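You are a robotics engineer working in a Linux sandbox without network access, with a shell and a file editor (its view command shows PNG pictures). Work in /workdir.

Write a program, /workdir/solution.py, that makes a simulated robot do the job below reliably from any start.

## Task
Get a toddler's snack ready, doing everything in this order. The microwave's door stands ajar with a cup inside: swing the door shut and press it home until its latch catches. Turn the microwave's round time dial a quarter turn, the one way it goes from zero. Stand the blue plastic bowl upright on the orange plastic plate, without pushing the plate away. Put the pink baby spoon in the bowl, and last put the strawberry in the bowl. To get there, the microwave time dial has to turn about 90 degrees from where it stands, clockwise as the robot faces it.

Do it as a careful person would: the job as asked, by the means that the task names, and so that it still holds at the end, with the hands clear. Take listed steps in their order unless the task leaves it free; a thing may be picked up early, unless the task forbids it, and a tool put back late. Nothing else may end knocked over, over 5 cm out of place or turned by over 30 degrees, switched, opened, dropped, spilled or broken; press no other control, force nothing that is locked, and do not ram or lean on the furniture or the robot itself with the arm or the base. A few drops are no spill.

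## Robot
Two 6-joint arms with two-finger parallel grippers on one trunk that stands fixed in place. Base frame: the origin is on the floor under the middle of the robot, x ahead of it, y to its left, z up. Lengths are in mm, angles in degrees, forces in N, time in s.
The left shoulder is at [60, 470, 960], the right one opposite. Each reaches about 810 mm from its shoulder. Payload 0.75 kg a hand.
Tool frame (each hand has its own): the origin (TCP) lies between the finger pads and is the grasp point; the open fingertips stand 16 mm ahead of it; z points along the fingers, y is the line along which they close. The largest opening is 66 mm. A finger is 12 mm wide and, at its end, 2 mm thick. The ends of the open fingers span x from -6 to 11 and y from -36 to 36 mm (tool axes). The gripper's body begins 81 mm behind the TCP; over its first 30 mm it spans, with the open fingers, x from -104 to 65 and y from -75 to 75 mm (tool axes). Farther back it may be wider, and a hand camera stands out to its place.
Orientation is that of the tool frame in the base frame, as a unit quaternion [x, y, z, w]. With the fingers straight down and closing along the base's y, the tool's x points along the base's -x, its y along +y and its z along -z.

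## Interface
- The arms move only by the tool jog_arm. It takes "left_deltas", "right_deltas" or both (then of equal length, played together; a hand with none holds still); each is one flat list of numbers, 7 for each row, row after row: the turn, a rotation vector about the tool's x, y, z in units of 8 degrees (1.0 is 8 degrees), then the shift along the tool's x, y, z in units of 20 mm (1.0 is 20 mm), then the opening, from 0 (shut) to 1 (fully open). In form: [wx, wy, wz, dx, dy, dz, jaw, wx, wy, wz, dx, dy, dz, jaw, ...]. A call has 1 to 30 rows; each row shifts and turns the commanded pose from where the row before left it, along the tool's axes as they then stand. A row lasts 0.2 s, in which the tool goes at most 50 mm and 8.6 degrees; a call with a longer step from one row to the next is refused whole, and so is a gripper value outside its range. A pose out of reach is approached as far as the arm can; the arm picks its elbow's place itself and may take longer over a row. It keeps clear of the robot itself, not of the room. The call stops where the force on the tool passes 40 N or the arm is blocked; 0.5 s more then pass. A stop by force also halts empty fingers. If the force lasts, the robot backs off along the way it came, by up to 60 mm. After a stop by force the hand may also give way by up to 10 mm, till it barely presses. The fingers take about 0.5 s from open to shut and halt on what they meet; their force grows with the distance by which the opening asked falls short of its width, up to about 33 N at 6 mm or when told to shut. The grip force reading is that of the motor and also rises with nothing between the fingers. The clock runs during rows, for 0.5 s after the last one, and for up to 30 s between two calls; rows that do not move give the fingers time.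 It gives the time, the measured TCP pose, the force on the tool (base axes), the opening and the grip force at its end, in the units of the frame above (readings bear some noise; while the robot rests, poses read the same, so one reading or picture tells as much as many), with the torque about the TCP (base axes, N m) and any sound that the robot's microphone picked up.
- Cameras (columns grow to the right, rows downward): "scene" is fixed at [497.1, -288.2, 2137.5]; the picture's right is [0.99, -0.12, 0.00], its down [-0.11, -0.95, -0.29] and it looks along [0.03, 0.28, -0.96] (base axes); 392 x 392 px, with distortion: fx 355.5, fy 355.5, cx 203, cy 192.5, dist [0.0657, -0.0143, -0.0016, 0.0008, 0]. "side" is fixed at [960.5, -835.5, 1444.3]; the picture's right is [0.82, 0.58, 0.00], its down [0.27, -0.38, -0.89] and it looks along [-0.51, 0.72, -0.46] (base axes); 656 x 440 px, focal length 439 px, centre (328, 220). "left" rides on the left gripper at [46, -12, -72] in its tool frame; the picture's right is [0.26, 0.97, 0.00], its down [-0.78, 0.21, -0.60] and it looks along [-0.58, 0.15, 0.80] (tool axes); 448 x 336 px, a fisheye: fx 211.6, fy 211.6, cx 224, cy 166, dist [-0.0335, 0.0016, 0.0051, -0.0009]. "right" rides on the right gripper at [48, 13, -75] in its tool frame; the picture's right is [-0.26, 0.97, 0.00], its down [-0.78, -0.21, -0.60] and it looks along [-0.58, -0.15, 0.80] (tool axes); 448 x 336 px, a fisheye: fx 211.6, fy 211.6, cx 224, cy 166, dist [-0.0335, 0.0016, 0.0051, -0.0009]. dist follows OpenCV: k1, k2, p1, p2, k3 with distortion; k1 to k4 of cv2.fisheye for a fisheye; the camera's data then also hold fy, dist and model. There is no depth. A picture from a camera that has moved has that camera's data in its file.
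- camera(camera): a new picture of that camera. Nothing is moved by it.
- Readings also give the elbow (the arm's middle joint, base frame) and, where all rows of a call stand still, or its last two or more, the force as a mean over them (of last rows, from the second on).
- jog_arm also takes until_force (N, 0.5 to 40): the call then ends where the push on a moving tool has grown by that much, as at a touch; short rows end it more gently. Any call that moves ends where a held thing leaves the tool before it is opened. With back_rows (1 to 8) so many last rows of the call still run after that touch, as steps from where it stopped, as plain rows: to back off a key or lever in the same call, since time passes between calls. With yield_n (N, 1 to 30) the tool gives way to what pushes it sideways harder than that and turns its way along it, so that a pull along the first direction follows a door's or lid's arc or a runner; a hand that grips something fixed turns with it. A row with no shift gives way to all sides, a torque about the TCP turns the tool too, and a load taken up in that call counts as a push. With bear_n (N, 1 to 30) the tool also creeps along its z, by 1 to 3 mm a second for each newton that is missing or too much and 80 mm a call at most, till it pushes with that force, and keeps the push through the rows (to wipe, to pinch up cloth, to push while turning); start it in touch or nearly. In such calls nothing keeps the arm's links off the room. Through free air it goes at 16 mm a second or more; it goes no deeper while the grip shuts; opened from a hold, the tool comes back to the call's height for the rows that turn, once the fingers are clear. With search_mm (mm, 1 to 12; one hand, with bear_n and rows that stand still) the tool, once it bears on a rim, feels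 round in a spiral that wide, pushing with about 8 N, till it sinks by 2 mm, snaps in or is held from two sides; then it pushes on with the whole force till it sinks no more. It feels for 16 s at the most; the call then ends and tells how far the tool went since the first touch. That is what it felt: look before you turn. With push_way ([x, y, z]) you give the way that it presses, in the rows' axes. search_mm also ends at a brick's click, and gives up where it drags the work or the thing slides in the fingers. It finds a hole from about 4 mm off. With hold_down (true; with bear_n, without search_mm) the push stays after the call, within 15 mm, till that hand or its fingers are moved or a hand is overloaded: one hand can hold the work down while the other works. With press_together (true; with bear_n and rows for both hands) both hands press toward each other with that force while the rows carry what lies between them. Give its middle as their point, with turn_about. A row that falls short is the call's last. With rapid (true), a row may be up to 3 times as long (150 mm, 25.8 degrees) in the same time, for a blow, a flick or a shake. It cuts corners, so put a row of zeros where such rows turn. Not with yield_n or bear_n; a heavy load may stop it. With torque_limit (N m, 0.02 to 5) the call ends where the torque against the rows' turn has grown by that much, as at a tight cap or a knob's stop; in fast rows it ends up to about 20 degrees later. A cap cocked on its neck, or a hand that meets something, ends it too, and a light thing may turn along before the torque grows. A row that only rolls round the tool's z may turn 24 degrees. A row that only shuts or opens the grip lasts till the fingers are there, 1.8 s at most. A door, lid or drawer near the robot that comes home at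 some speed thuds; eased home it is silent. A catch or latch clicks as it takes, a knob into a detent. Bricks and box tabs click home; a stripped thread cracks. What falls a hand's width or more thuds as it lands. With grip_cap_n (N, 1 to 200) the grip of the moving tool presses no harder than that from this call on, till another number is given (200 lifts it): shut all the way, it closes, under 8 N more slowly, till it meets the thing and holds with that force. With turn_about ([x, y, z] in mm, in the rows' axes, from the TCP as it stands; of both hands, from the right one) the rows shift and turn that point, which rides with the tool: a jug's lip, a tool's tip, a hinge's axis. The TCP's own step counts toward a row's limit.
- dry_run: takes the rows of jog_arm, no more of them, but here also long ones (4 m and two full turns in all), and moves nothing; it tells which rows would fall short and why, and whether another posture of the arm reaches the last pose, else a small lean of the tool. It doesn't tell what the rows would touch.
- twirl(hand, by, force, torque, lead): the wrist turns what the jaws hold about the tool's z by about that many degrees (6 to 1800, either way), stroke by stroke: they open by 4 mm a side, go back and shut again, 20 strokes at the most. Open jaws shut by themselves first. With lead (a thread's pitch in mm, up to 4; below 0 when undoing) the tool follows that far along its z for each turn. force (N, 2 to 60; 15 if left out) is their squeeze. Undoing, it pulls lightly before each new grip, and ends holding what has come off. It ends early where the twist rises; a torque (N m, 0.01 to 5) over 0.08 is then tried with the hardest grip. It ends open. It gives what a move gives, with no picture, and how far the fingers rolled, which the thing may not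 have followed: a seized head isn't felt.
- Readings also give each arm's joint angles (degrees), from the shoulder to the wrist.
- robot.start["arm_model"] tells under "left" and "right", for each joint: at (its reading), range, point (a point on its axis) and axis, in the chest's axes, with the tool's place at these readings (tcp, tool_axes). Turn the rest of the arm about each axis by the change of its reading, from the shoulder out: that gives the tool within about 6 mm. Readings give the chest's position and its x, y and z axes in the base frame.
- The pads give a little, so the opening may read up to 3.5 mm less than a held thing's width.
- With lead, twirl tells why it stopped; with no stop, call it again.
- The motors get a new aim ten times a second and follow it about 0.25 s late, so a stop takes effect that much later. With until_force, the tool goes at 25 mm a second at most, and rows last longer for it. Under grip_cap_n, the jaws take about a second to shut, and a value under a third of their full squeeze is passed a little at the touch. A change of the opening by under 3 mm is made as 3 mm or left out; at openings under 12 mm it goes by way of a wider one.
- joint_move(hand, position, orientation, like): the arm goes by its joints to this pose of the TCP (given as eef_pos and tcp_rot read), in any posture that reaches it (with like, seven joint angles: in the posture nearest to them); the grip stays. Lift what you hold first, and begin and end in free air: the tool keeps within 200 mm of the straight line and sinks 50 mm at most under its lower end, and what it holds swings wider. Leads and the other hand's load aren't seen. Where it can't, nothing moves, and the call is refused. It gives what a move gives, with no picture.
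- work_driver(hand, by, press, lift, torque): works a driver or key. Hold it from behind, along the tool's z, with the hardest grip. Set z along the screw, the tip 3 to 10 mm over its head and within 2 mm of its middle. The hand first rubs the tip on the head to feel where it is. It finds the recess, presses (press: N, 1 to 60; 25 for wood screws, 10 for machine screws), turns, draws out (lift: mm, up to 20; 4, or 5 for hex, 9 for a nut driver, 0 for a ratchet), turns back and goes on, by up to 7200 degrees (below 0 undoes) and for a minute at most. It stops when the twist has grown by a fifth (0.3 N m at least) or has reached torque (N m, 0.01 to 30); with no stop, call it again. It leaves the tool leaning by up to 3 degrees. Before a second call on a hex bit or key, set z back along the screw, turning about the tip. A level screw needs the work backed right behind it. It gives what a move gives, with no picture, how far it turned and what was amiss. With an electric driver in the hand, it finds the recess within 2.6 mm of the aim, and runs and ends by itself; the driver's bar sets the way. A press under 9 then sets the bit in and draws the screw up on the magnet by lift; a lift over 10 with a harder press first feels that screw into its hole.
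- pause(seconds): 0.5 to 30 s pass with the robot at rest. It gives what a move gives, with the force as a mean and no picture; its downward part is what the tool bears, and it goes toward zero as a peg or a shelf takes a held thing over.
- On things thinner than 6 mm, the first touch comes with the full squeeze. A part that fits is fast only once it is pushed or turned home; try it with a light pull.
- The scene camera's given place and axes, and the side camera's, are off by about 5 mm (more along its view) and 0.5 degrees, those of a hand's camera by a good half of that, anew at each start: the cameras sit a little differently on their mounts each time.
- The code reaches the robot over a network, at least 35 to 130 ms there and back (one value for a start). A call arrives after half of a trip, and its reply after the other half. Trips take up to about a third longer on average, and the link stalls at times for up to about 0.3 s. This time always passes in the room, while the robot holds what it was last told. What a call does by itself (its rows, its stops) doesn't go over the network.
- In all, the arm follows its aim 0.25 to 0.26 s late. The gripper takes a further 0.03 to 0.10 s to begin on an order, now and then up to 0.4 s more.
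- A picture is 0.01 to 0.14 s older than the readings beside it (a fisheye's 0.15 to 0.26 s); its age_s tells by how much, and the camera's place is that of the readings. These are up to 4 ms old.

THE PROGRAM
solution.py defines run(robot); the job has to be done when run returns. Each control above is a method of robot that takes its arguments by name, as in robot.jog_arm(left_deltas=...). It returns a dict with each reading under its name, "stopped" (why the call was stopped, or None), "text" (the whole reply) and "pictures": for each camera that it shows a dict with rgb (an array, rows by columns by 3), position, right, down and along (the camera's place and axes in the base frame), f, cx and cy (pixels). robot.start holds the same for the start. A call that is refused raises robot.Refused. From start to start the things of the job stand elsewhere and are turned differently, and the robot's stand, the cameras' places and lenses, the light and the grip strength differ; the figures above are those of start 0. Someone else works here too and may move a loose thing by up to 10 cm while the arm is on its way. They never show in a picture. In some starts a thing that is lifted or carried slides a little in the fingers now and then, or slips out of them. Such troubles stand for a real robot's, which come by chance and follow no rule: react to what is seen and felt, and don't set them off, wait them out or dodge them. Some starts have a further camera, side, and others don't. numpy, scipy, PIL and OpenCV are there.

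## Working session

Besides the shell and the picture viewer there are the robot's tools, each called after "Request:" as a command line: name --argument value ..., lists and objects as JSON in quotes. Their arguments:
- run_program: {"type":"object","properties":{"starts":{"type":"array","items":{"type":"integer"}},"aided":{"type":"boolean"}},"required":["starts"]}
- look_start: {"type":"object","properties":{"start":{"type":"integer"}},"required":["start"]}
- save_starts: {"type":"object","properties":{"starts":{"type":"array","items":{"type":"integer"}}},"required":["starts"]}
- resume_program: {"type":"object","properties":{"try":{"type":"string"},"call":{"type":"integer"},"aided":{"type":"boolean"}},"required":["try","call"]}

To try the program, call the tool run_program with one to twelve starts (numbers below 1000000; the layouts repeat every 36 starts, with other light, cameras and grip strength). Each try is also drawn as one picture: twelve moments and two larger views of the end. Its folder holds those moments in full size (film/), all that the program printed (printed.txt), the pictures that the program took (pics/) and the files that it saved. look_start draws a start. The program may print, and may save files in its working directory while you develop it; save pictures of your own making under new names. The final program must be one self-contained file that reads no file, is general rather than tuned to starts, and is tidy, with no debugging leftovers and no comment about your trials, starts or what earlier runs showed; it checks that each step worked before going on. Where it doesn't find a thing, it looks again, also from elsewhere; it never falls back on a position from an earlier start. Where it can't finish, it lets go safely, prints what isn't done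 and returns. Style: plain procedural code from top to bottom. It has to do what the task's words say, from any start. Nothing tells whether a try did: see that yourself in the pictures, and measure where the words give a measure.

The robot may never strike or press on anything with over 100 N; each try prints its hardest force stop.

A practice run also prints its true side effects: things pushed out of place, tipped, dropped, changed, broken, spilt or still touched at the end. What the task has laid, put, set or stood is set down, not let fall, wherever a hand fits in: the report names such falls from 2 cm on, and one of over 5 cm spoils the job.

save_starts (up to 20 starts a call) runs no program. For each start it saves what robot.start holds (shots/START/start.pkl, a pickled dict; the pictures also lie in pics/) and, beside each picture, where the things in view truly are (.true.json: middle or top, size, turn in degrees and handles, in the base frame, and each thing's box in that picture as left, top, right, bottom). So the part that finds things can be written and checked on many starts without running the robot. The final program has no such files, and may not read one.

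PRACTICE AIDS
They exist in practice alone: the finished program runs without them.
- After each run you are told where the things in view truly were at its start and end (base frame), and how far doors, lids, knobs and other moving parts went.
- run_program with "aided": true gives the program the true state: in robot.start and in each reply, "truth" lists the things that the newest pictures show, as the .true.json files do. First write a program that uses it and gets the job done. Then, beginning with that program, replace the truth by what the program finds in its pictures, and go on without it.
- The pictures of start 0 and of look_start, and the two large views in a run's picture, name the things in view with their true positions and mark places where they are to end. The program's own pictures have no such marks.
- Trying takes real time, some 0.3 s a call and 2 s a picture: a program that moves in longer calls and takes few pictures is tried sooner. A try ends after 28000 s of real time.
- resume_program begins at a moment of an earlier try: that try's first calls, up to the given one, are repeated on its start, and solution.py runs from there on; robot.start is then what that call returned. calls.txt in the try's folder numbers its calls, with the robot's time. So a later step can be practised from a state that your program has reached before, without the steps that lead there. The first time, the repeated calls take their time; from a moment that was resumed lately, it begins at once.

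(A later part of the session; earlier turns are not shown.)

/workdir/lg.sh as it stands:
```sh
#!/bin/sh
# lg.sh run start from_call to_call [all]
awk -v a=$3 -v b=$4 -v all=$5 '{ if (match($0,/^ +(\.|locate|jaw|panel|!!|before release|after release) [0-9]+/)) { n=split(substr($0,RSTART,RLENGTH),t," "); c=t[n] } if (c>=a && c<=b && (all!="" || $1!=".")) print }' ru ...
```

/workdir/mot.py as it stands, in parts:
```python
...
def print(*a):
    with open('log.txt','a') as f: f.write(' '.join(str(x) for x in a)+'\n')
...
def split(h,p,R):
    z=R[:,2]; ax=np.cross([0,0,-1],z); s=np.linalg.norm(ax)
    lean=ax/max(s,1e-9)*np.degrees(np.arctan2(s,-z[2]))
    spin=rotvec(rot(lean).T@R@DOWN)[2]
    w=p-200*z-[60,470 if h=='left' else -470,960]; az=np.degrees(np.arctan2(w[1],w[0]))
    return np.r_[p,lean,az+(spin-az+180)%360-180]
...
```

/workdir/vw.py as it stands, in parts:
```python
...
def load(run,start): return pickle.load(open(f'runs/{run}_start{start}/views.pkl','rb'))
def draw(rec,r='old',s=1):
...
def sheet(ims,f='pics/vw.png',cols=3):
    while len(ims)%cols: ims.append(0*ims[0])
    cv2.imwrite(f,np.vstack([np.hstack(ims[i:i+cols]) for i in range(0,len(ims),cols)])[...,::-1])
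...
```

View /workdir/pics/vw.png

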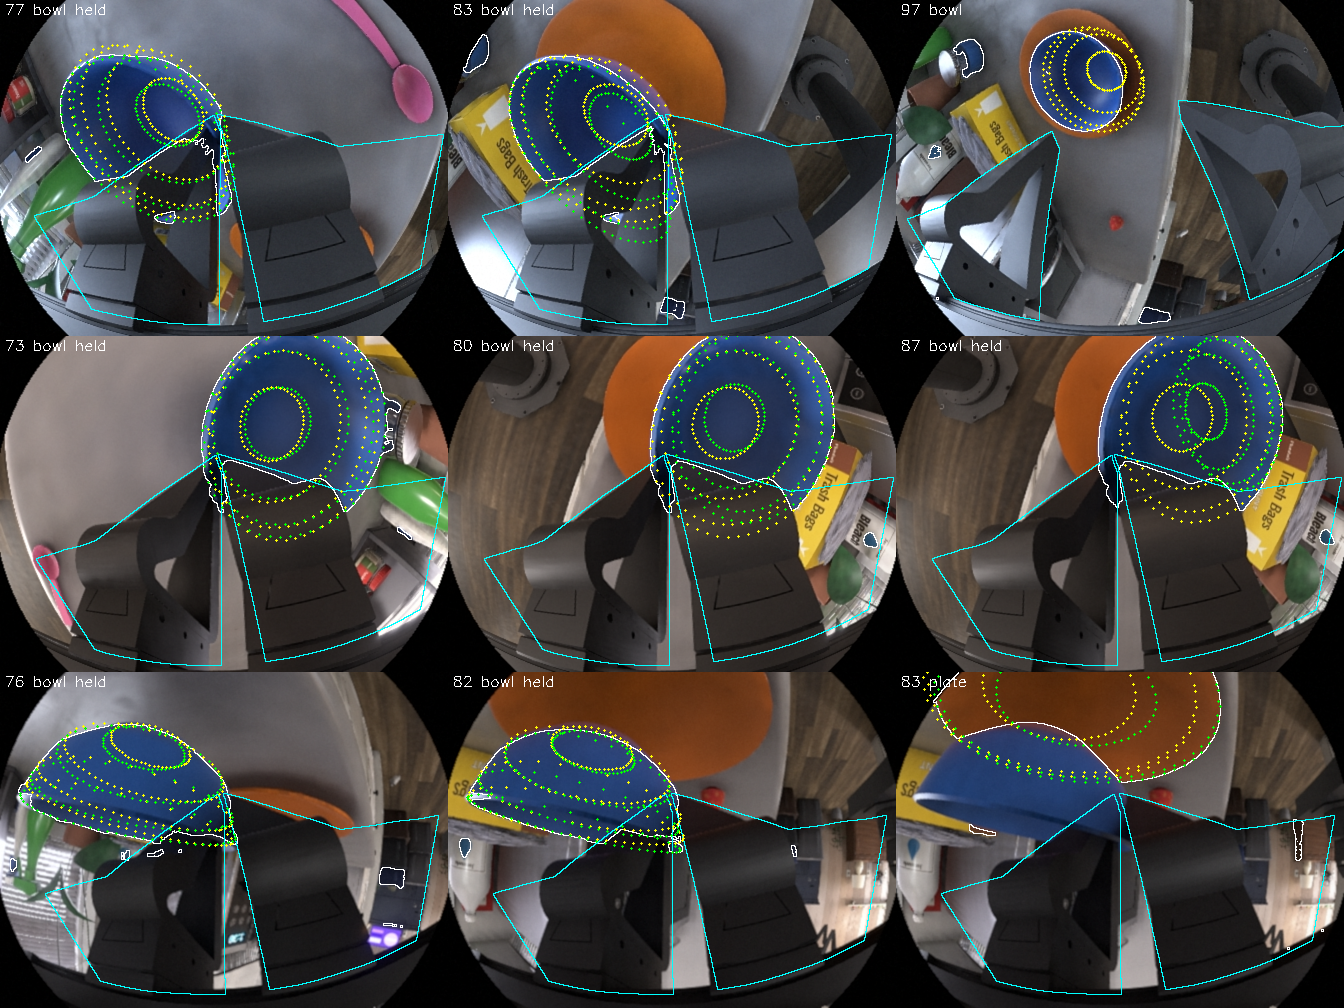

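View /workdir/pics/a.png

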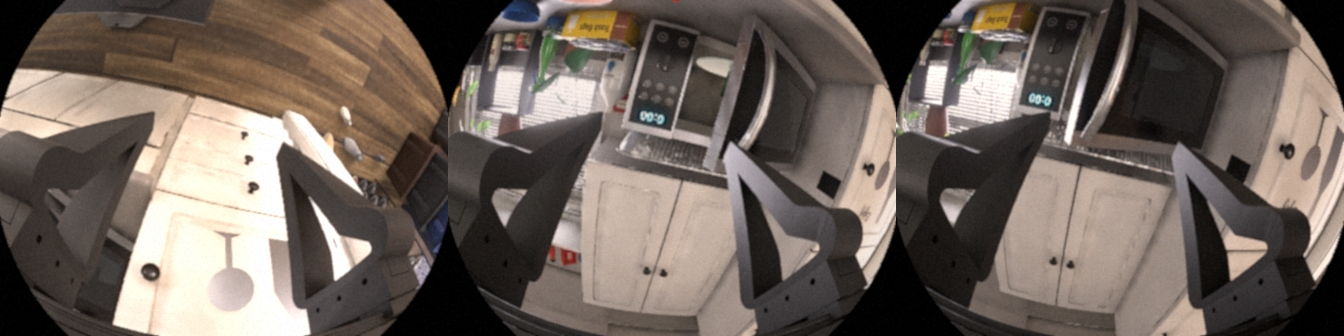

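```bash
cd /workdir; W=170 ./lg.sh 009 0 10 40 | head -20; echo ...; W=170 ./lg.sh 009 0 200 330 | grep -v fixed; echo; echo ==== 29;  W=170 ./lg.sh 009 29 75 190| grep -v fixed; echo; echo ==== 24; W=170 ./lg.sh 009 24 175 300 | grep -v '^ *File\|^ *[~^]'
```

```text
 !! 12 jog_arm [] stopped in row 5 (left hand):  at 40 N 
 pressed False False [-13.1 -1.2 -8.5] Tdoor=1.9
 jaw 17 66 w 66.0 grip 0.1
 panel 18 (([759.6, 242.7, 1037. ]), ([0.5, 1.9, 0.3])) 0.7
 door 2.1 Tdoor=2.6
 !! 24 jog_arm [] stopped in row 4 (left hand):  at 40 N 
 !! 26 jog_arm [] stopped in row 2 (left hand):  at 40 N 
 !! 27 jog_arm [] stopped in row 2 (left hand):  at 40 N 
 !! 28 jog_arm [] stopped in row 2 (left hand):  at 40 N 
 !! 29 jog_arm [] stopped in row 2 (left hand):  at 40 N 
 !! 30 jog_arm ['heard: click'] stopped in row 2 (left hand):  at 40 N 
 pressed True True [-9.4 0.6 -0.6] Tdoor=0.0
 jaw 35 66 w 66.0 grip 0.0
 panel 36 (([759.8, 242.4, 1037.2]), ([0.4, 1.8, 0.4])) 0.7
 door -0.6 Tdoor=0.0
# shut_door [] True call 36 t 54.7
 panel 38 (([759.4, 242.3, 1036.9]), ([0.5, 2. , 0.5])) 0.7
 dial 0 Tdial=0.0
...
 before release 203 Tbowl=[616.0, 37.0, 950.0] yaw 11.0 tilt 2 z[924.0, 976.0] Tplate=[623.0, 77.0, 932.0] yaw -69.0 tilt 6 z[910.0, 955.0]
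 jaw 204 26 w 25.7 grip 0.0
 after release 206 Tbowl=[613.0, 51.0, 944.0] yaw 15.0 tilt 0 z[921.0, 967.0] Tplate=[623.0, 79.0, 926.0] yaw -69.0 tilt 0 z[915.0, 937.0]
# is_done ['bowl'] False call 211 t 254.7
 plan_pick bowl ('left', ([-51. , -9. , 27.5]), 'tilt 46 toward -67', ([563.6, 34.3, 953.4]), 'tilt 46 toward -52', 535) 0.3
 locate 217 bowl hand (([613. , 49.3, 911.7]), -39, ([-1.1, -1.3, 0. ])) Tbowl=[613.0, 51.0, 944.0] yaw 15.0 tilt 0 z[921.0, 967.0] 0.1
 locate 220 bowl hand (([618.6, 34.3, 909.7]), -39, ([-3.6, -0.2, 0. ])) Tbowl=[613.0, 51.0, 944.0] yaw 15.0 tilt 0 z[921.0, 967.0] 0.1
 locate 222 bowl hand (([619.1, 38.6, 912.9]), -39, ([-2.9, -1.6, 0. ])) Tbowl=[613.0, 51.0, 944.0] yaw 15.0 tilt 0 z[921.0, 967.0] 0.1
 jaw 231 0 w 2.6 grip 33.2
 locate 235 bowl hand held (([615.6, 43.1, 949.8]), 15, ([-7.7, 5. , 0. ])) Tbowl=[619.0, 44.0, 982.0] yaw 2.0 tilt 9 z[947.0, 1018.0] 0.1
 held bowl 2.6 (([-48.7, -8.6, 23.8]), ([-5.7, 7.2, -8.3])) Tbowl=[619.0, 44.0, 982.0] yaw 2.0 tilt 9 z[947.0, 1018.0]
# pick ['bowl'] True call 235 t 282.8
 plan_place bowl 0.0 [597.2 45. 950.8] tilt 50 toward -38 thing [625.5 85.5 927. ] [0. 0. 45.] goal 538
 locate 241 bowl hand held (([627.5, 86.5, 963.1]), 45, ([2.4, -1.4, 0. ])) Tbowl=[627.0, 91.0, 988.0] yaw 24.0 tilt 2 z[963.0, 1014.0] 0.1
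 held bowl 2.6 (([-49.8, -8.8, 25. ]), ([0.8, -2.7, 2.7])) Tbowl=[627.0, 91.0, 988.0] yaw 24.0 tilt 2 z[963.0, 1014.0]
 locate 242 plate hand None Tplate=[626.0, 77.0, 926.0] yaw -70.0 tilt 0 z[915.0, 937.0] 0.2
 plan_place bowl 0.1 [589. 48.9 952.7] tilt 50 toward -48 thing [627.7 81.4 927.7] [0. 0. 30.] goal 534
 locate 249 bowl hand held (([624.8, 85. , 965.8]), 30, ([-2.6, 3.3, 0. ])) Tbowl=[629.0, 88.0, 994.0] yaw 12.0 tilt 2 z[968.0, 1020.0] 0.1
 held bowl 2.6 (([-49.2, -8.7, 24.5]), ([-0.4, 4.2, -3.9])) Tbowl=[629.0, 88.0, 994.0] yaw 12.0 tilt 2 z[968.0, 1020.0]
 locate 250 plate hand None Tplate=[626.0, 77.0, 926.0] yaw -70.0 tilt 0 z[915.0, 937.0] 0.1
 plan_place bowl 0.3 [599. 40.6 952.2] tilt 50 toward -41 thing [627.7 81.5 927.7] [0. 0. 45.] goal 544
 locate 257 bowl hand held (([630.1, 77.2, 969.2]), 45, ([4.9, -2. , 0. ])) Tbowl=[632.0, 82.0, 990.0] yaw 22.0 tilt 3 z[963.0, 1018.0] 0.1
 held bowl 2.6 (([-47.7, -8.4, 22. ]), ([2.2, -4.8, 2.7])) Tbowl=[632.0, 82.0, 990.0] yaw 22.0 tilt 3 z[963.0, 1018.0]
 locate 258 plate hand None Tplate=[626.0, 77.0, 926.0] yaw -70.0 tilt 0 z[915.0, 937.0] 0.2
 plan_place bowl 0.1 [590.2 50.5 949.7] tilt 48 toward -49 thing [627.2 81.6 927.7] [0. 0. 30.] goal 538
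 locate 265 bowl hand held (([626.5, 86.2, 962.5]), 30, ([-4.7, 3.5, 0. ])) Tbowl=[630.0, 89.0, 991.0] yaw 10.0 tilt 3 z[964.0, 1019.0] 0.1
 held bowl 2.6 (([-49.5, -8.7, 24.6]), ([-2.2, 5.5, -2.9])) Tbowl=[630.0, 89.0, 991.0] yaw 10.0 tilt 3 z[964.0, 1019.0]
 locate 266 plate hand None Tplate=[626.0, 77.0, 926.0] yaw -70.0 tilt 0 z[915.0, 937.0] 0.1
 plan_place bowl 0.3 [598.6 40.2 952.4] tilt 50 toward -41 thing [627.5 81.4 927.8] [0. 0. 45.] goal 545
 locate 273 bowl hand held (([628.7, 78.3, 969.1]), 45, ([5.1, -3.7, 0. ])) Tbowl=[631.0, 83.0, 989.0] yaw 22.0 tilt 4 z[961.0, 1018.0] 0.1
 held bowl 2.6 (([-47.6, -8.4, 21.7]), ([1.1, -6.1, 2.6])) Tbowl=[631.0, 83.0, 989.0] yaw 22.0 tilt 4 z[961.0, 1018.0]
 locate 274 plate hand None Tplate=[626.0, 77.0, 926.0] yaw -70.0 tilt 0 z[915.0, 937.0] 0.1
 plan_place bowl 0.1 [590.5 50.5 949.5] tilt 49 toward -49 thing [627.5 81.6 927.7] [0. 0. 30.] goal 535
 locate 281 bowl hand held (([626.2, 84.7, 961.7]), 30, ([-3.8, 5.1, 0. ])) Tbowl=[630.0, 88.0, 991.0] yaw 10.0 tilt 3 z[964.0, 1018.0] 0.1
 held bowl 2.6 (([-49.4, -8.7, 24.4]), ([-0.6, 6.4, -2.6])) Tbowl=[630.0, 88.0, 991.0] yaw 10.0 tilt 3 z[964.0, 1018.0]
 locate 282 plate hand (([625.7, 69.1, 904.3]), -34, ([-1.8, -1.4, 0. ])) Tplate=[626.0, 77.0, 926.0] yaw -70.0 tilt 0 z[915.0, 937.0] 0.1
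 plan_place bowl 0.5 [587.3 36.9 935.7] tilt 49 toward -57 thing [625.7 69.1 911.3] [0. 0. 30.] goal 544
 locate 288 bowl hand held (([625.3, 68.2, 953.7]), 30, ([0. , -7.6, 0. ])) Tbowl=[629.0, 72.0, 974.0] yaw 7.0 tilt 4 z[947.0, 1002.0] 0.1
 held bowl 2.6 (([-47.9, -8.5, 21. ]), ([-3.7, -6.6, 2.1])) Tbowl=[629.0, 72.0, 974.0] yaw 7.0 tilt 4 z[947.0, 1002.0]
 locate 289 plate hand None Tplate=[626.0, 77.0, 926.0] yaw -70.0 tilt 0 z[915.0, 937.0] 0.2
 before release 300 Tbowl=[630.0, 71.0, 946.0] yaw 7.0 tilt 4 z[918.0, 974.0] Tplate=[626.0, 77.0, 926.0] yaw -70.0 tilt 0 z[915.0, 937.0]
 jaw 301 26 w 26.1 grip 0.1
 after release 303 Tbowl=[630.0, 72.0, 944.0] yaw 8.0 tilt 0 z[921.0, 967.0] Tplate=[626.0, 77.0, 926.0] yaw -70.0 tilt 0 z[915.0, 937.0]
# is_done ['bowl'] True call 308 t 351.7
# serve ['bowl'] True call 308 t 351.7
 plan_pick spoon ('right', ([8. , 0. , 2.6]), 'tilt 30 toward 180', ([652.9, -400.9, 923.2]), 'tilt 30 toward -26', 534) 0.9
 locate 312 spoon hand (([661. , -405. , 917.3]), 152, ([-0.5, 0.1, 0. ])) Tspoon=[662.0, -410.0, 919.0] yaw 64.0 tilt 0 z[915.0, 923.0] 0.1
 locate 314 spoon hand (([661.7, -407.3, 915. ]), 152, ([-0.3, -0.1, 0. ])) Tspoon=[662.0, -410.0, 919.0] yaw 64.0 tilt 0 z[915.0, 923.0] 0.1
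 locate 316 spoon hand (([661.5, -409. , 914.2]), 152, ([-0.6, 0.1, 0. ])) Tspoon=[662.0, -410.0, 919.0] yaw 64.0 tilt 0 z[915.0, 923.0] 0.1
 jaw 329 0 w 6.9 grip 33.2
 held spoon 6.9 (([8. , 0. , 2.6]), ([0., 0., 0.])) Tspoon=[666.0, -407.0, 919.0] yaw 64.0 tilt 1 z[915.0, 923.0]

==== 29
 jaw 77 0 w 2.3 grip 33.1
 locate 80 bowl hand held (([661.2, -110.1, 962. ]), -15, ([0.4, 6.1, 0. ])) Tbowl=[658.0, -107.0, 983.0] yaw 5.0 tilt 12 z[945.0, 1021.0] 0.1
 held bowl 2.3 (([-50.8, 9. , 32.4]), ([-0.8, 6.1, -7.9])) Tbowl=[658.0, -107.0, 983.0] yaw 5.0 tilt 12 z[945.0, 1021.0]
# pick ['bowl'] True call 80 t 110.5
 plan_place bowl 16.1 [524.3 -26.8 959.9] tilt 43 toward 35 thing [563.8 -60. 927.5] [0. 0. -30.] relay 524
 locate 88 bowl hand held (([568.7, -60.7, 948.9]), -30, ([1.2, 1. , 0. ])) Tbowl=[567.0, -64.0, 974.0] yaw -20.0 tilt 4 z[946.0, 1002.0] 0.1
 held bowl 2.3 (([-54.4, 9.6, 36.9]), ([0.6, 1.5, -2.9])) Tbowl=[567.0, -64.0, 974.0] yaw -20.0 tilt 4 z[946.0, 1002.0]
 before release 94 Tbowl=[568.0, -61.0, 940.0] yaw -20.0 tilt 4 z[911.0, 969.0] Tplate=[607.0, 80.0, 926.0] yaw -65.0 tilt 0 z[915.0, 937.0]
 jaw 95 26 w 26.1 grip 0.1
 after release 101 Tbowl=[562.0, -62.0, 938.0] yaw -19.0 tilt 0 z[915.0, 961.0] Tplate=[607.0, 80.0, 926.0] yaw -65.0 tilt 0 z[915.0, 937.0]
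# is_done ['bowl'] False call 105 t 142.7
 plan_pick bowl ('left', ([-51. , -9. , 27.5]), 'tilt 46 toward -67', ([517.2, -53.1, 954.7]), 'tilt 53 toward -57', 541) 0.3
 locate 109 bowl hand (([556.8, -73.4, 905.4]), -24, ([-4.8, 3.2, 0. ])) Tbowl=[562.0, -62.0, 938.0] yaw -19.0 tilt 0 z[915.0, 961.0] 0.1
 locate 113 bowl hand (([559.4, -74.5, 906.2]), -24, ([-4.8, 3.9, 0. ])) Tbowl=[562.0, -62.0, 938.0] yaw -19.0 tilt 0 z[915.0, 961.0] 0.1
 locate 116 bowl hand (([559.7, -74.8, 907. ]), -21, ([-5.2, 4.1, 0. ])) Tbowl=[562.0, -62.0, 938.0] yaw -19.0 tilt 0 z[915.0, 961.0] 0.1
 jaw 126 0 w 5.0 grip 21.6
 locate 129 bowl hand held (([569.7, -76.4, 956.5]), -1, ([0.4, 4.2, 0. ])) Tbowl=[562.0, -68.0, 985.0] yaw -27.0 tilt 19 z[937.0, 1033.0] 0.1
 held bowl 5.0 (([-51.9, -9.2, 27.4]), ([0.1, 4.2, 4.9])) Tbowl=[562.0, -68.0, 985.0] yaw -27.0 tilt 19 z[937.0, 1033.0]
# pick ['bowl'] True call 129 t 174.0
 plan_place bowl 0.0 [574.4 63.9 963. ] tilt 45 toward -36 thing [614.8 97.8 935.7] [0. 0. 30.] goal 531
 locate 137 bowl hand held (([613.7, 97.3, 977.8]), 30, ([0.5, -0.3, 0. ])) Tbowl=[609.0, 103.0, 1002.0] yaw 9.0 tilt 6 z[971.0, 1032.0] 0.1
 held bowl 5.0 (([-52.5, -9.3, 26.5]), ([0.3, -0.5, -0.5])) Tbowl=[609.0, 103.0, 1002.0] yaw 9.0 tilt 6 z[971.0, 1032.0]
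 locate 138 plate hand None Tplate=[607.0, 80.0, 926.0] yaw -65.0 tilt 0 z[915.0, 937.0] 0.1
 plan_place bowl 0.0 [574.2 62. 961.2] tilt 45 toward -36 thing [615. 96.2 934.6] [0. 0. 30.] goal 532
 locate 145 bowl hand held (([616. , 96.6, 971.9]), 30, ([0.2, 0.2, 0. ])) Tbowl=[611.0, 102.0, 996.0] yaw 8.0 tilt 5 z[966.0, 1026.0] 0.1
 held bowl 5.0 (([-52.8, -9.3, 26.7]), ([0.3, 0. , 0.3])) Tbowl=[611.0, 102.0, 996.0] yaw 8.0 tilt 5 z[966.0, 1026.0]
 locate 146 plate hand None Tplate=[607.0, 80.0, 926.0] yaw -65.0 tilt 0 z[915.0, 937.0] 0.1
 plan_place bowl 0.0 [573.7 61.7 961.3] tilt 44 toward -36 thing [614.7 96.2 934.6] [0. 0. 30.] goal 532
 locate 153 bowl hand held (([614. , 95.6, 971.5]), 30, ([0., -0., 0.])) Tbowl=[609.0, 101.0, 996.0] yaw 8.0 tilt 5 z[966.0, 1026.0] 0.1
 held bowl 5.0 (([-52.8, -9.3, 26.7]), ([-0. , -0. , -0.1])) Tbowl=[609.0, 101.0, 996.0] yaw 8.0 tilt 5 z[966.0, 1026.0]
 locate 154 plate hand None Tplate=[607.0, 80.0, 926.0] yaw -65.0 tilt 0 z[915.0, 937.0] 0.1
 plan_place bowl 0.0 [573.9 61.9 961.5] tilt 44 toward -36 thing [615. 96.4 934.8] [0. 0. 30.] goal 532
 locate 161 bowl hand held (([615.7, 95. , 973.6]), 30, ([-0.2, -0. , 0. ])) Tbowl=[611.0, 101.0, 998.0] yaw 8.0 tilt 5 z[968.0, 1028.0] 0.1
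 held bowl 5.0 (([-52.5, -9.3, 26.7]), ([-0.2, 0.1, -0.1])) Tbowl=[611.0, 101.0, 998.0] yaw 8.0 tilt 5 z[968.0, 1028.0]
 locate 162 plate hand None Tplate=[607.0, 80.0, 926.0] yaw -65.0 tilt 0 z[915.0, 937.0] 0.1
 plan_place bowl 0.0 [573.9 62.1 961.4] tilt 44 toward -36 thing [614.8 96.4 934.7] [0. 0. 30.] goal 532
 locate 169 bowl hand held (([615.5, 97.4, 974.7]), 30, ([0., 0., 0.])) Tbowl=[611.0, 103.0, 999.0] yaw 8.0 tilt 5 z[969.0, 1029.0] 0.1
 held bowl 5.0 (([-52.6, -9.3, 26.7]), ([0. , -0. , -0.1])) Tbowl=[611.0, 103.0, 999.0] yaw 8.0 tilt 5 z[969.0, 1029.0]
 locate 170 plate hand None Tplate=[607.0, 80.0, 926.0] yaw -65.0 tilt 0 z[915.0, 937.0] 0.1
 plan_place bowl 0.0 [573.9 62. 961.3] tilt 44 toward -36 thing [614.8 96.3 934.6] [0. 0. 30.] goal 532
 locate 177 bowl hand held (([614.9, 96.2, 971.6]), 30, ([0.1, 0.3, 0. ])) Tbowl=[610.0, 102.0, 996.0] yaw 8.0 tilt 5 z[966.0, 1026.0] 0.1
 held bowl 5.0 (([-52.8, -9.3, 27.1]), ([0.2, 0.2, 0.4])) Tbowl=[610.0, 102.0, 996.0] yaw 8.0 tilt 5 z[966.0, 1026.0]
 locate 178 plate hand None Tplate=[607.0, 80.0, 926.0] yaw -65.0 tilt 0 z[915.0, 937.0] 0.1
 plan_place bowl 0.0 [573.9 61.9 961.7] tilt 44 toward -36 thing [614.9 96.3 934.6] [0. 0. 30.] goal 533
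 locate 185 bowl hand held (([616.2, 94.8, 973.4]), 30, ([-0.1, 0.2, 0. ])) Tbowl=[610.0, 100.0, 998.0] yaw 8.0 tilt 5 z[968.0, 1028.0] 0.1
 held bowl 5.0 (([-53.3, -9.4, 27.5]), ([-0. , 0.2, 0.3])) Tbowl=[610.0, 100.0, 998.0] yaw 8.0 tilt 5 z[968.0, 1028.0]
 locate 186 plate hand None Tplate=[607.0, 80.0, 926.0] yaw -65.0 tilt 0 z[915.0, 937.0] 0.1

==== 24
 held strawberry 28.1 (([4.2, 0. , 8.2]), ([0., 0., 0.])) Tstrawberry=[542.0, 181.0, 969.0] yaw -90.0 tilt 1 z[952.0, 986.0]
# pick ['strawberry'] True call 176 t 218.8
 plan_place strawberry 4.0 [573.3 33.3 960.8] tilt 45 toward -30 thing [569.6 35.4 952.6] [0. 0. -30.] goal 550
 held strawberry 28.1 (([4.2, 0. , 8.2]), ([0., 0., 0.])) Tstrawberry=[567.0, 42.0, 1023.0] yaw -91.0 tilt 1 z[1006.0, 1040.0]
 locate 185 bowl hand (([603.3, -3.8, 919.7]), 131, ([-3.3, -6.1, 0. ])) Tbowl=[572.0, 17.0, 944.0] yaw 87.0 tilt 0 z[921.0, 967.0] 0.1
 plan_place strawberry 6.7 [599.4 0.2 955.6] tilt 57 toward -45 thing [597.7 1.9 946.7] [-4.7 -11.4 -44.8] goal 549
 held strawberry 28.1 (([4.2, 0. , 8.2]), ([0., 0., 0.])) Tstrawberry=[591.0, 16.0, 1024.0] yaw -106.0 tilt 6 z[1005.0, 1042.0]
 locate 191 bowl hand (([572.9, 11.3, 917. ]), -104, ([-0.4, -0.1, 0. ])) Tbowl=[572.0, 17.0, 944.0] yaw 87.0 tilt 0 z[921.0, 967.0] 0.1
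 plan_place strawberry 5.3 [564.6 19.6 952.2] tilt 45 toward -45 thing [561.6 22.6 944. ] [0. 0. -45.] goal 547
 held strawberry 28.1 (([4.2, 0. , 8.2]), ([0., 0., 0.])) Tstrawberry=[560.0, 31.0, 1024.0] yaw -106.0 tilt 0 z[1008.0, 1041.0]
 locate 200 bowl hand (([604. , -5. , 918.2]), 99, ([-3.8, -7. , 0. ])) Tbowl=[572.0, 17.0, 944.0] yaw 87.0 tilt 0 z[921.0, 967.0] 0.1
 plan_place strawberry 6.8 [600.1 -1.1 954.1] tilt 57 toward -45 thing [598.4 0.6 945.2] [-4.7 -11.4 -44.8] goal 550
 held strawberry 28.1 (([4.2, 0. , 8.2]), ([0., 0., 0.])) Tstrawberry=[590.0, 16.0, 1021.0] yaw -106.0 tilt 5 z[1002.0, 1039.0]
 locate 206 bowl hand (([573.4, 11.3, 918. ]), -101, ([-0.3, -0.2, 0. ])) Tbowl=[572.0, 17.0, 944.0] yaw 87.0 tilt 0 z[921.0, 967.0] 0.1
 plan_place strawberry 5.3 [565.1 19.7 953.3] tilt 45 toward -45 thing [562.1 22.7 945. ] [0. 0. -45.] goal 548
 held strawberry 28.1 (([4.2, 0. , 8.2]), ([0., 0., 0.])) Tstrawberry=[559.0, 32.0, 1024.0] yaw -106.0 tilt 1 z[1007.0, 1040.0]
 locate 212 bowl hand (([598.6, -5. , 919. ]), -101, ([-4.2, -5.8, 0. ])) Tbowl=[572.0, 17.0, 944.0] yaw 87.0 tilt 0 z[921.0, 967.0] 0.1
 plan_place strawberry 6.5 [594.6 -1.1 955. ] tilt 57 toward -45 thing [592.9 0.6 946. ] [-4.7 -11.4 -44.8] goal 547
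 held strawberry 28.1 (([4.2, 0. , 8.2]), ([0., 0., 0.])) Tstrawberry=[589.0, 12.0, 1024.0] yaw -106.0 tilt 6 z[1006.0, 1043.0]
 locate 218 bowl hand (([571.2, 12.7, 919. ]), -101, ([-0.2, 0.5, 0. ])) Tbowl=[572.0, 17.0, 944.0] yaw 87.0 tilt 0 z[921.0, 967.0] 0.1
 plan_place strawberry 5.2 [562.9 21. 954.2] tilt 45 toward -45 thing [559.9 24. 946. ] [0. 0. -45.] goal 546
 held strawberry 28.1 (([4.2, 0. , 8.2]), ([0., 0., 0.])) Tstrawberry=[556.0, 32.0, 1023.0] yaw -106.0 tilt 0 z[1006.0, 1040.0]
 locate 224 bowl hand (([598.9, -4. , 919.7]), -3, ([-4.2, -5.9, 0. ])) Tbowl=[572.0, 17.0, 944.0] yaw 87.0 tilt 0 z[921.0, 967.0] 0.1
Traceback (most recent call last):
TypeError: 'NoneType' object is not subscriptable
```

```bash
cd /workdir; python vw.py 009:0:220,242,282 009:29:109,138 009:24:185,191 009:29:129,80; W=150 ./lg.sh 009 0 140 206 | grep -v fixed | cut -c1-150 | head -24; echo ...;  W=150 ./lg.sh 009 0 335 470 | cut -c1-150 | tail -22; echo; W=150 ./lg.sh 009 29 190 300 | tail -14
```

```text
 locate 141 bowl hand held (([563.4, -78.5, 951.9]), 0, ([1.7, 9.3, 0. ])) Tbowl=[556.0, -70.0, 991.0] yaw -1.0 tilt 23 z[945.0, 1036.0] 0.1
 held bowl 5.6 (([-50.9, -9. , 27.6]), ([0.7, 9.4, 10.5])) Tbowl=[556.0, -70.0, 991.0] yaw -1.0 tilt 23 z[945.0, 1036.0]
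# pick ['bowl'] True call 141 t 189.7
 plan_place bowl 0.4 [577.9 62.7 956. ] tilt 42 toward -50 thing [624.7 84.5 928.3] [0. 0. 15.] goal 545
 locate 147 bowl hand held (([625. , 88.2, 972. ]), 15, ([0.9, -1.8, 0. ])) Tbowl=[622.0, 91.0, 999.0] yaw 24.0 tilt 3 z[973.0, 1026.0] 0.1
 held bowl 5.6 (([-52.8, -9.3, 24.2]), ([0.4, -2. , -3.1])) Tbowl=[622.0, 91.0, 999.0] yaw 24.0 tilt 3 z[973.0, 1026.0]
 locate 148 plate hand None Tplate=[623.0, 79.0, 926.0] yaw -69.0 tilt 0 z[915.0, 937.0] 0.1
 plan_place bowl 0.2 [576.4 61.1 952. ] tilt 43 toward -51 thing [624.9 83.7 927.8] [0. 0. 15.] goal 542
 locate 155 bowl hand held (([625.9, 84.1, 967.8]), 15, ([0.4, -0.4, 0. ])) Tbowl=[623.0, 87.0, 996.0] yaw 22.0 tilt 3 z[969.0, 1024.0] 0.1
 held bowl 5.6 (([-52.7, -9.3, 23.5]), ([0.3, -0.5, 0.3])) Tbowl=[623.0, 87.0, 996.0] yaw 22.0 tilt 3 z[969.0, 1024.0]
 locate 156 plate hand (([644. , 35.8, 899.1]), -6, ([-5.2, -5.4, 0. ])) Tplate=[623.0, 79.0, 926.0] yaw -69.0 tilt 0 z[915.0, 937.0] 0.2
 plan_place bowl 2.9 [581.7 26.5 926.2] tilt 46 toward -59 thing [636.9 35.8 909.3] [0. -7. 0.] goal 555
 locate 162 bowl hand held (([633.5, 38. , 940.2]), -1, ([-0. , 0.8, 0. ])) Tbowl=[626.0, 43.0, 973.0] yaw 6.0 tilt 6 z[942.0, 1003.0] 0.1
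 held bowl 5.6 (([-56.3, -9.9, 26.1]), ([-0.1, 0.8, 4.3])) Tbowl=[626.0, 43.0, 973.0] yaw 6.0 tilt 6 z[942.0, 1003.0]
 locate 163 plate hand (([623. , 29.1, 904.9]), -6, ([0.4, -5. , 0. ])) Tplate=[623.0, 79.0, 926.0] yaw -69.0 tilt 0 z[915.0, 937.0] 0.1
 locate 169 bowl hand held (([616.2, 23.1, 946. ]), -4, ([-0.3, 0.6, 0. ])) Tbowl=[611.0, 33.0, 978.0] yaw 7.0 tilt 5 z[948.0, 1009.0] 0.1
 held bowl 5.6 (([-54.3, -9.6, 26.8]), ([-0.4, 0.6, 1.4])) Tbowl=[611.0, 33.0, 978.0] yaw 7.0 tilt 5 z[948.0, 1009.0]
 locate 170 plate hand None Tplate=[623.0, 79.0, 926.0] yaw -69.0 tilt 0 z[915.0, 937.0] 0.1
 plan_place bowl 1.1 [565.7 19.5 935. ] tilt 46 toward -55 thing [622.8 29.1 915. ] [0. -7. 0.] goal 545
 locate 179 bowl hand held (([621.6, 28.1, 942.3]), 0, ([-0.3, 1.7, 0. ])) Tbowl=[614.0, 37.0, 977.0] yaw 12.0 tilt 4 z[949.0, 1005.0] 0.1
 held bowl 5.6 (([-56.1, -9.9, 30.4]), ([-0.3, 1.7, 0.5])) Tbowl=[614.0, 37.0, 977.0] yaw 12.0 tilt 4 z[949.0, 1005.0]
 locate 180 plate hand None Tplate=[623.0, 79.0, 926.0] yaw -69.0 tilt 0 z[915.0, 937.0] 0.1
 plan_place bowl 1.2 [563.5 19.2 938.3] tilt 45 toward -56 thing [622.8 29.1 915. ] [0. -7. 0.] goal 547
 locate 187 bowl hand held (([618.6, 30.7, 951. ]), 0, ([1. , -1.7, 0. ])) Tbowl=[612.0, 38.0, 981.0] yaw 13.0 tilt 3 z[954.0, 1007.0] 0.1
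...
# pick ['spoon'] False call 416 t 504.3
 locate 420 spoon fixed (([561.9, -55.4, 920.5]), -14, ([0., 0., 0.])) Tspoon=[564.0, -61.0, 919.0] yaw -104.0 tilt 0 z[915.0, 923.0] 0.1
 plan_pick spoon ('left', ([-50. , 0. , 3.9]), 'tilt 48 toward 0', ([513.4, -43. , 924.4]), 'tilt 48 toward -26', 553) 1.0
 locate 423 spoon hand (([570.8, -61.5, 907.7]), -13, ([-0., 1., 0.])) Tspoon=[564.0, -61.0, 919.0] yaw -104.0 tilt 0 z[915.0, 923.0] 0.1
 locate 428 spoon hand None Tspoon=[564.0, -61.0, 919.0] yaw -104.0 tilt 0 z[915.0, 923.0] 0.1
# pick ['spoon'] False call 428 t 522.2
 locate 432 spoon fixed (([561.8, -55.4, 920.4]), -14, ([0., 0., 0.])) Tspoon=[564.0, -61.0, 919.0] yaw -104.0 tilt 0 z[915.0, 923.0] 0.1
 plan_pick spoon ('left', ([-50. , 0. , 3.9]), 'tilt 48 toward 0', ([513.3, -43. , 924.4]), 'tilt 48 toward -26', 553) 1.0
 locate 434 spoon hand (([571.3, -61.8, 906.6]), -13, ([0.3, 1.3, 0. ])) Tspoon=[564.0, -61.0, 919.0] yaw -104.0 tilt 0 z[915.0, 923.0] 0.1
 locate 439 spoon hand None Tspoon=[564.0, -61.0, 919.0] yaw -104.0 tilt 0 z[915.0, 923.0] 0.1
# pick ['spoon'] False call 439 t 539.2
 locate 443 spoon fixed (([562.3, -55.5, 920.5]), -14, ([-0., -0., 0.])) Tspoon=[564.0, -61.0, 919.0] yaw -104.0 tilt 0 z[915.0, 923.0] 0.1
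 plan_pick spoon ('left', ([-50. , 0. , 3.9]), 'tilt 48 toward 0', ([513.8, -43.3, 924.4]), 'tilt 48 toward -26', 554) 1.0
 locate 446 spoon hand (([571.9, -58.5, 905.8]), -13, ([1.6, 1.2, 0. ])) Tspoon=[564.0, -61.0, 919.0] yaw -104.0 tilt 0 z[915.0, 923.0] 0.2
 locate 449 spoon hand None Tspoon=[564.0, -61.0, 919.0] yaw -104.0 tilt 0 z[915.0, 923.0] 0.1
# pick ['spoon'] False call 449 t 555.2
 locate 453 spoon fixed (([562. , -55.5, 920.5]), -14, ([-0., -0., 0.])) Tspoon=[564.0, -61.0, 919.0] yaw -104.0 tilt 0 z[915.0, 923.0] 0.1
 plan_pick spoon ('left', ([-50. , 0. , 3.9]), 'tilt 48 toward 0', ([513.5, -43.2, 924.4]), 'tilt 48 toward -26', 553) 1.0
 locate 455 spoon hand (([570.9, -62.4, 906.7]), -12, ([-0.1, 1.7, 0. ])) Tspoon=[564.0, -61.0, 919.0] yaw -104.0 tilt 0 z[915.0, 923.0] 0.1
 locate 460 spoon hand None Tspoon=[564.0, -61.0, 919.0] yaw -104.0 tilt 0 z[915.0, 923.0] 0.1
# pick ['spoon'] False call 460 t 572.0
# serve ['spoon'] False call 460 t 572.0

# pick ['spoon'] False call 270 t 308.4
 locate 271 spoon fixed (([722. , -328.5, 927.6]), -88, ([0., -0., 0.])) Tspoon=[715.0, -348.0, 919.0] yaw -178.0 tilt 0 z[915.0, 923.0] 0.1
 plan_pick spoon None 0.9
# pick ['spoon'] False call 271 t 308.4
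 locate 272 spoon fixed (([722. , -328.3, 927.6]), -88, ([-0., -0., 0.])) Tspoon=[715.0, -348.0, 919.0] yaw -178.0 tilt 0 z[915.0, 923.0] 0.1
 plan_pick spoon None 1.0
# pick ['spoon'] False call 272 t 308.4
 locate 273 spoon fixed (([722. , -328.5, 927.6]), -88, ([0., -0., 0.])) Tspoon=[715.0, -348.0, 919.0] yaw -178.0 tilt 0 z[915.0, 923.0] 0.1
 plan_pick spoon None 0.9
# pick ['spoon'] False call 273 t 308.4
 locate 274 spoon fixed (([722. , -328.4, 927.6]), -88, ([-0., -0., 0.])) Tspoon=[715.0, -348.0, 919.0] yaw -178.0 tilt 0 z[915.0, 923.0] 0.1
 plan_pick spoon None 1.0
# pick ['spoon'] False call 274 t 308.4
# serve ['spoon'] False call 274 t 308.4
```

View /workdir/pics/vw.png

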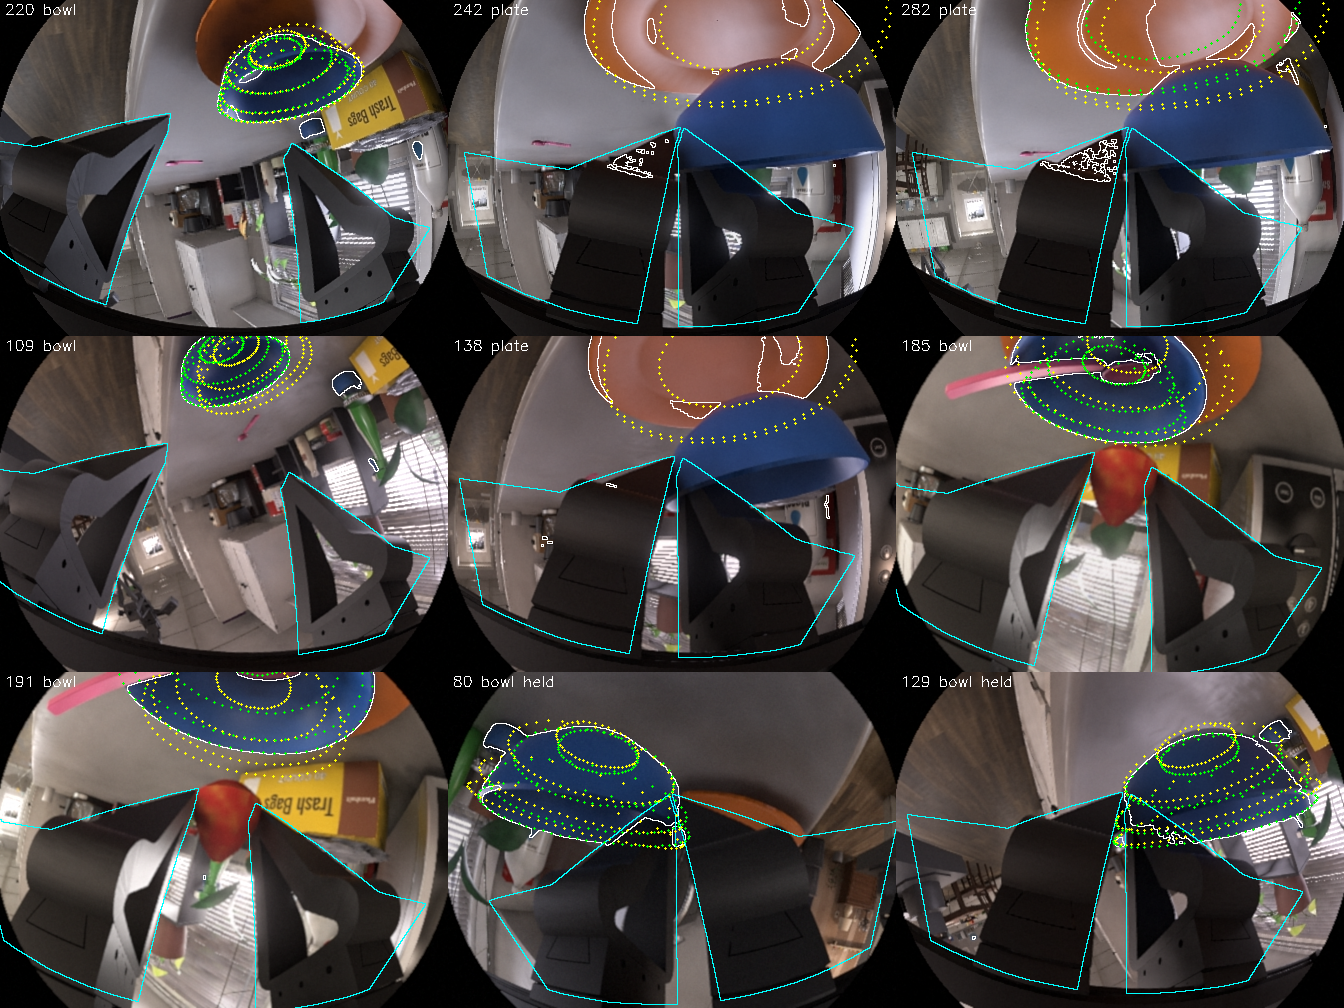

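```bash
cd /workdir; python - <<'E'
from vw import *
def hsv(rec):
    rgb=rec[0]['rgb'].astype(np.float32)+1
    grey = rgb[(rgb.min(2) > .7 * rgb.max(2)) & (rgb.min(2) > 25) & (rgb.max(2) < 235)]
    rgb /= np.median(grey / grey.mean(1)[:, None], axis=0)
    return cv2.cvtColor(cv2.GaussianBlur(rgb, (7, 7), 2), cv2.COLOR_RGB2HSV), np.median(grey)
def show(run,start,call,pts):
    rec=[r for r in load(run,start) if r[-1]==call][0]; H,g=hsv(rec)
    print(run,start,call,'grey',g,' | '.join(f'{n} {H[y,x,0]:.0f} {H[y,x,1]:.2f} {H[y,x,2]:.0f}' for n,x,y in pts))
show('009',0,242,[('plate',155,20),('gl',250,20),('gl',200,60),('gl',330,20),('gl',230,82),('floor',70,60),('ctr',160,100),('ctr',135,50)])
show('009',29,138,[('plate',148,20),('gl',260,20),('gl',190,40),('gl',220,72),('pl',350,20),('floor',70,60),('ctr',160,100),('ctr',135,50)])
show('009',0,282,[('plate',145,20),('gl',300,20),('gl',390,20),('floor',70,60)])
show('009',6,97,[('plate',240,60),('bowl',170,80),('gl',215,95),('gl',205,110),('floor',350,150),('ctr',250,170),('finger',340,150)])
show('009',26,80,[('plate',175,80),('bowl',280,80),('gl',370,100),('floor',80,120),('floor',120,150)])
show('008',3,83,[('plate',200,40),('bowl',130,90),('floor',390,110),('ctr',330,90)])
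ims=[draw(r) for r in load('009',0) if r[-1] in (423,428,449,156,163,148)]
sheet(ims)
import glob
for f in sorted(glob.glob('runs/009_start*/pics/00[3-6]_left.png'))[:9]:
    rgb=cv2.imread(f)[...,::-1].astype(np.float32)+1
    grey = rgb[(rgb.min(2) > .7 * rgb.max(2)) & (rgb.min(2) > 25) & (rgb.max(2) < 235)]
    wb=np.median(grey / grey.mean(1)[:, None], axis=0); r,g,b=cv2.split(cv2.GaussianBlur(rgb/wb,(3,3),.6))
    cy=np.minimum(g,b)-r; y,x=np.unravel_index(cy.argmax(),cy.shape)
    print(f,wb.round(2),cy.max().round(),(x,y),r[y,x].round(),g[y,x].round(),b[y,x].round(),(cy>.5*cy.max()).sum())
E
```

```text
009 0 242 grey 115.0 plate 24 0.67 154 | gl 4 0.18 169 | gl 4 0.17 175 | gl 14 0.37 131 | gl 12 0.27 164 | floor 213 0.10 134 | ctr 215 0.09 139 | ctr 220 0.08 116
009 29 138 grey 80.0 plate 19 0.51 136 | gl 13 0.37 130 | gl 10 0.32 127 | gl 16 0.45 123 | pl 17 0.50 130 | floor 36 0.22 56 | ctr 218 0.07 107 | ctr 227 0.04 92
009 0 282 grey 111.0 plate 26 0.76 154 | gl 348 0.13 186 | gl 15 0.42 161 | floor 37 0.17 82
009 6 97 grey 72.0 plate 21 0.60 75 | bowl 224 0.69 69 | gl 220 0.64 162 | gl 220 0.66 152 | floor 214 0.13 86 | ctr 331 0.01 112 | finger 214 0.12 86
009 26 80 grey 61.0 plate 26 0.80 148 | bowl 221 0.60 100 | gl 220 0.65 131 | floor 35 0.21 82 | floor 36 0.16 63
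008 3 83 grey 65.0 plate 25 0.81 96 | bowl 219 0.67 114 | floor 35 0.32 90 | ctr 35 0.04 102
runs/009_start0/pics/005_left.png [1.03 0.98 0.99] 80.0 (np.int64(204), np.int64(136)) 68.0 147.0 171.0 275
runs/009_start1/pics/005_left.png [1.09 0.98 0.93] 57.0 (np.int64(214), np.int64(120)) 132.0 190.0 205.0 203
runs/009_start24/pics/005_left.png [1.08 0.99 0.92] 60.0 (np.int64(195), np.int64(137)) 176.0 236.0 264.0 460
runs/009_start26/pics/005_left.png [1.05 0.99 0.96] 65.0 (np.int64(194), np.int64(138)) 105.0 170.0 182.0 273
runs/009_start29/pics/005_left.png [1.09 0.96 0.95] 85.0 (np.int64(209), np.int64(135)) 157.0 242.0 256.0 319
runs/009_start6/pics/005_left.png [1.   0.98 1.02] 82.0 (np.int64(231), np.int64(119)) 139.0 221.0 223.0 141
```

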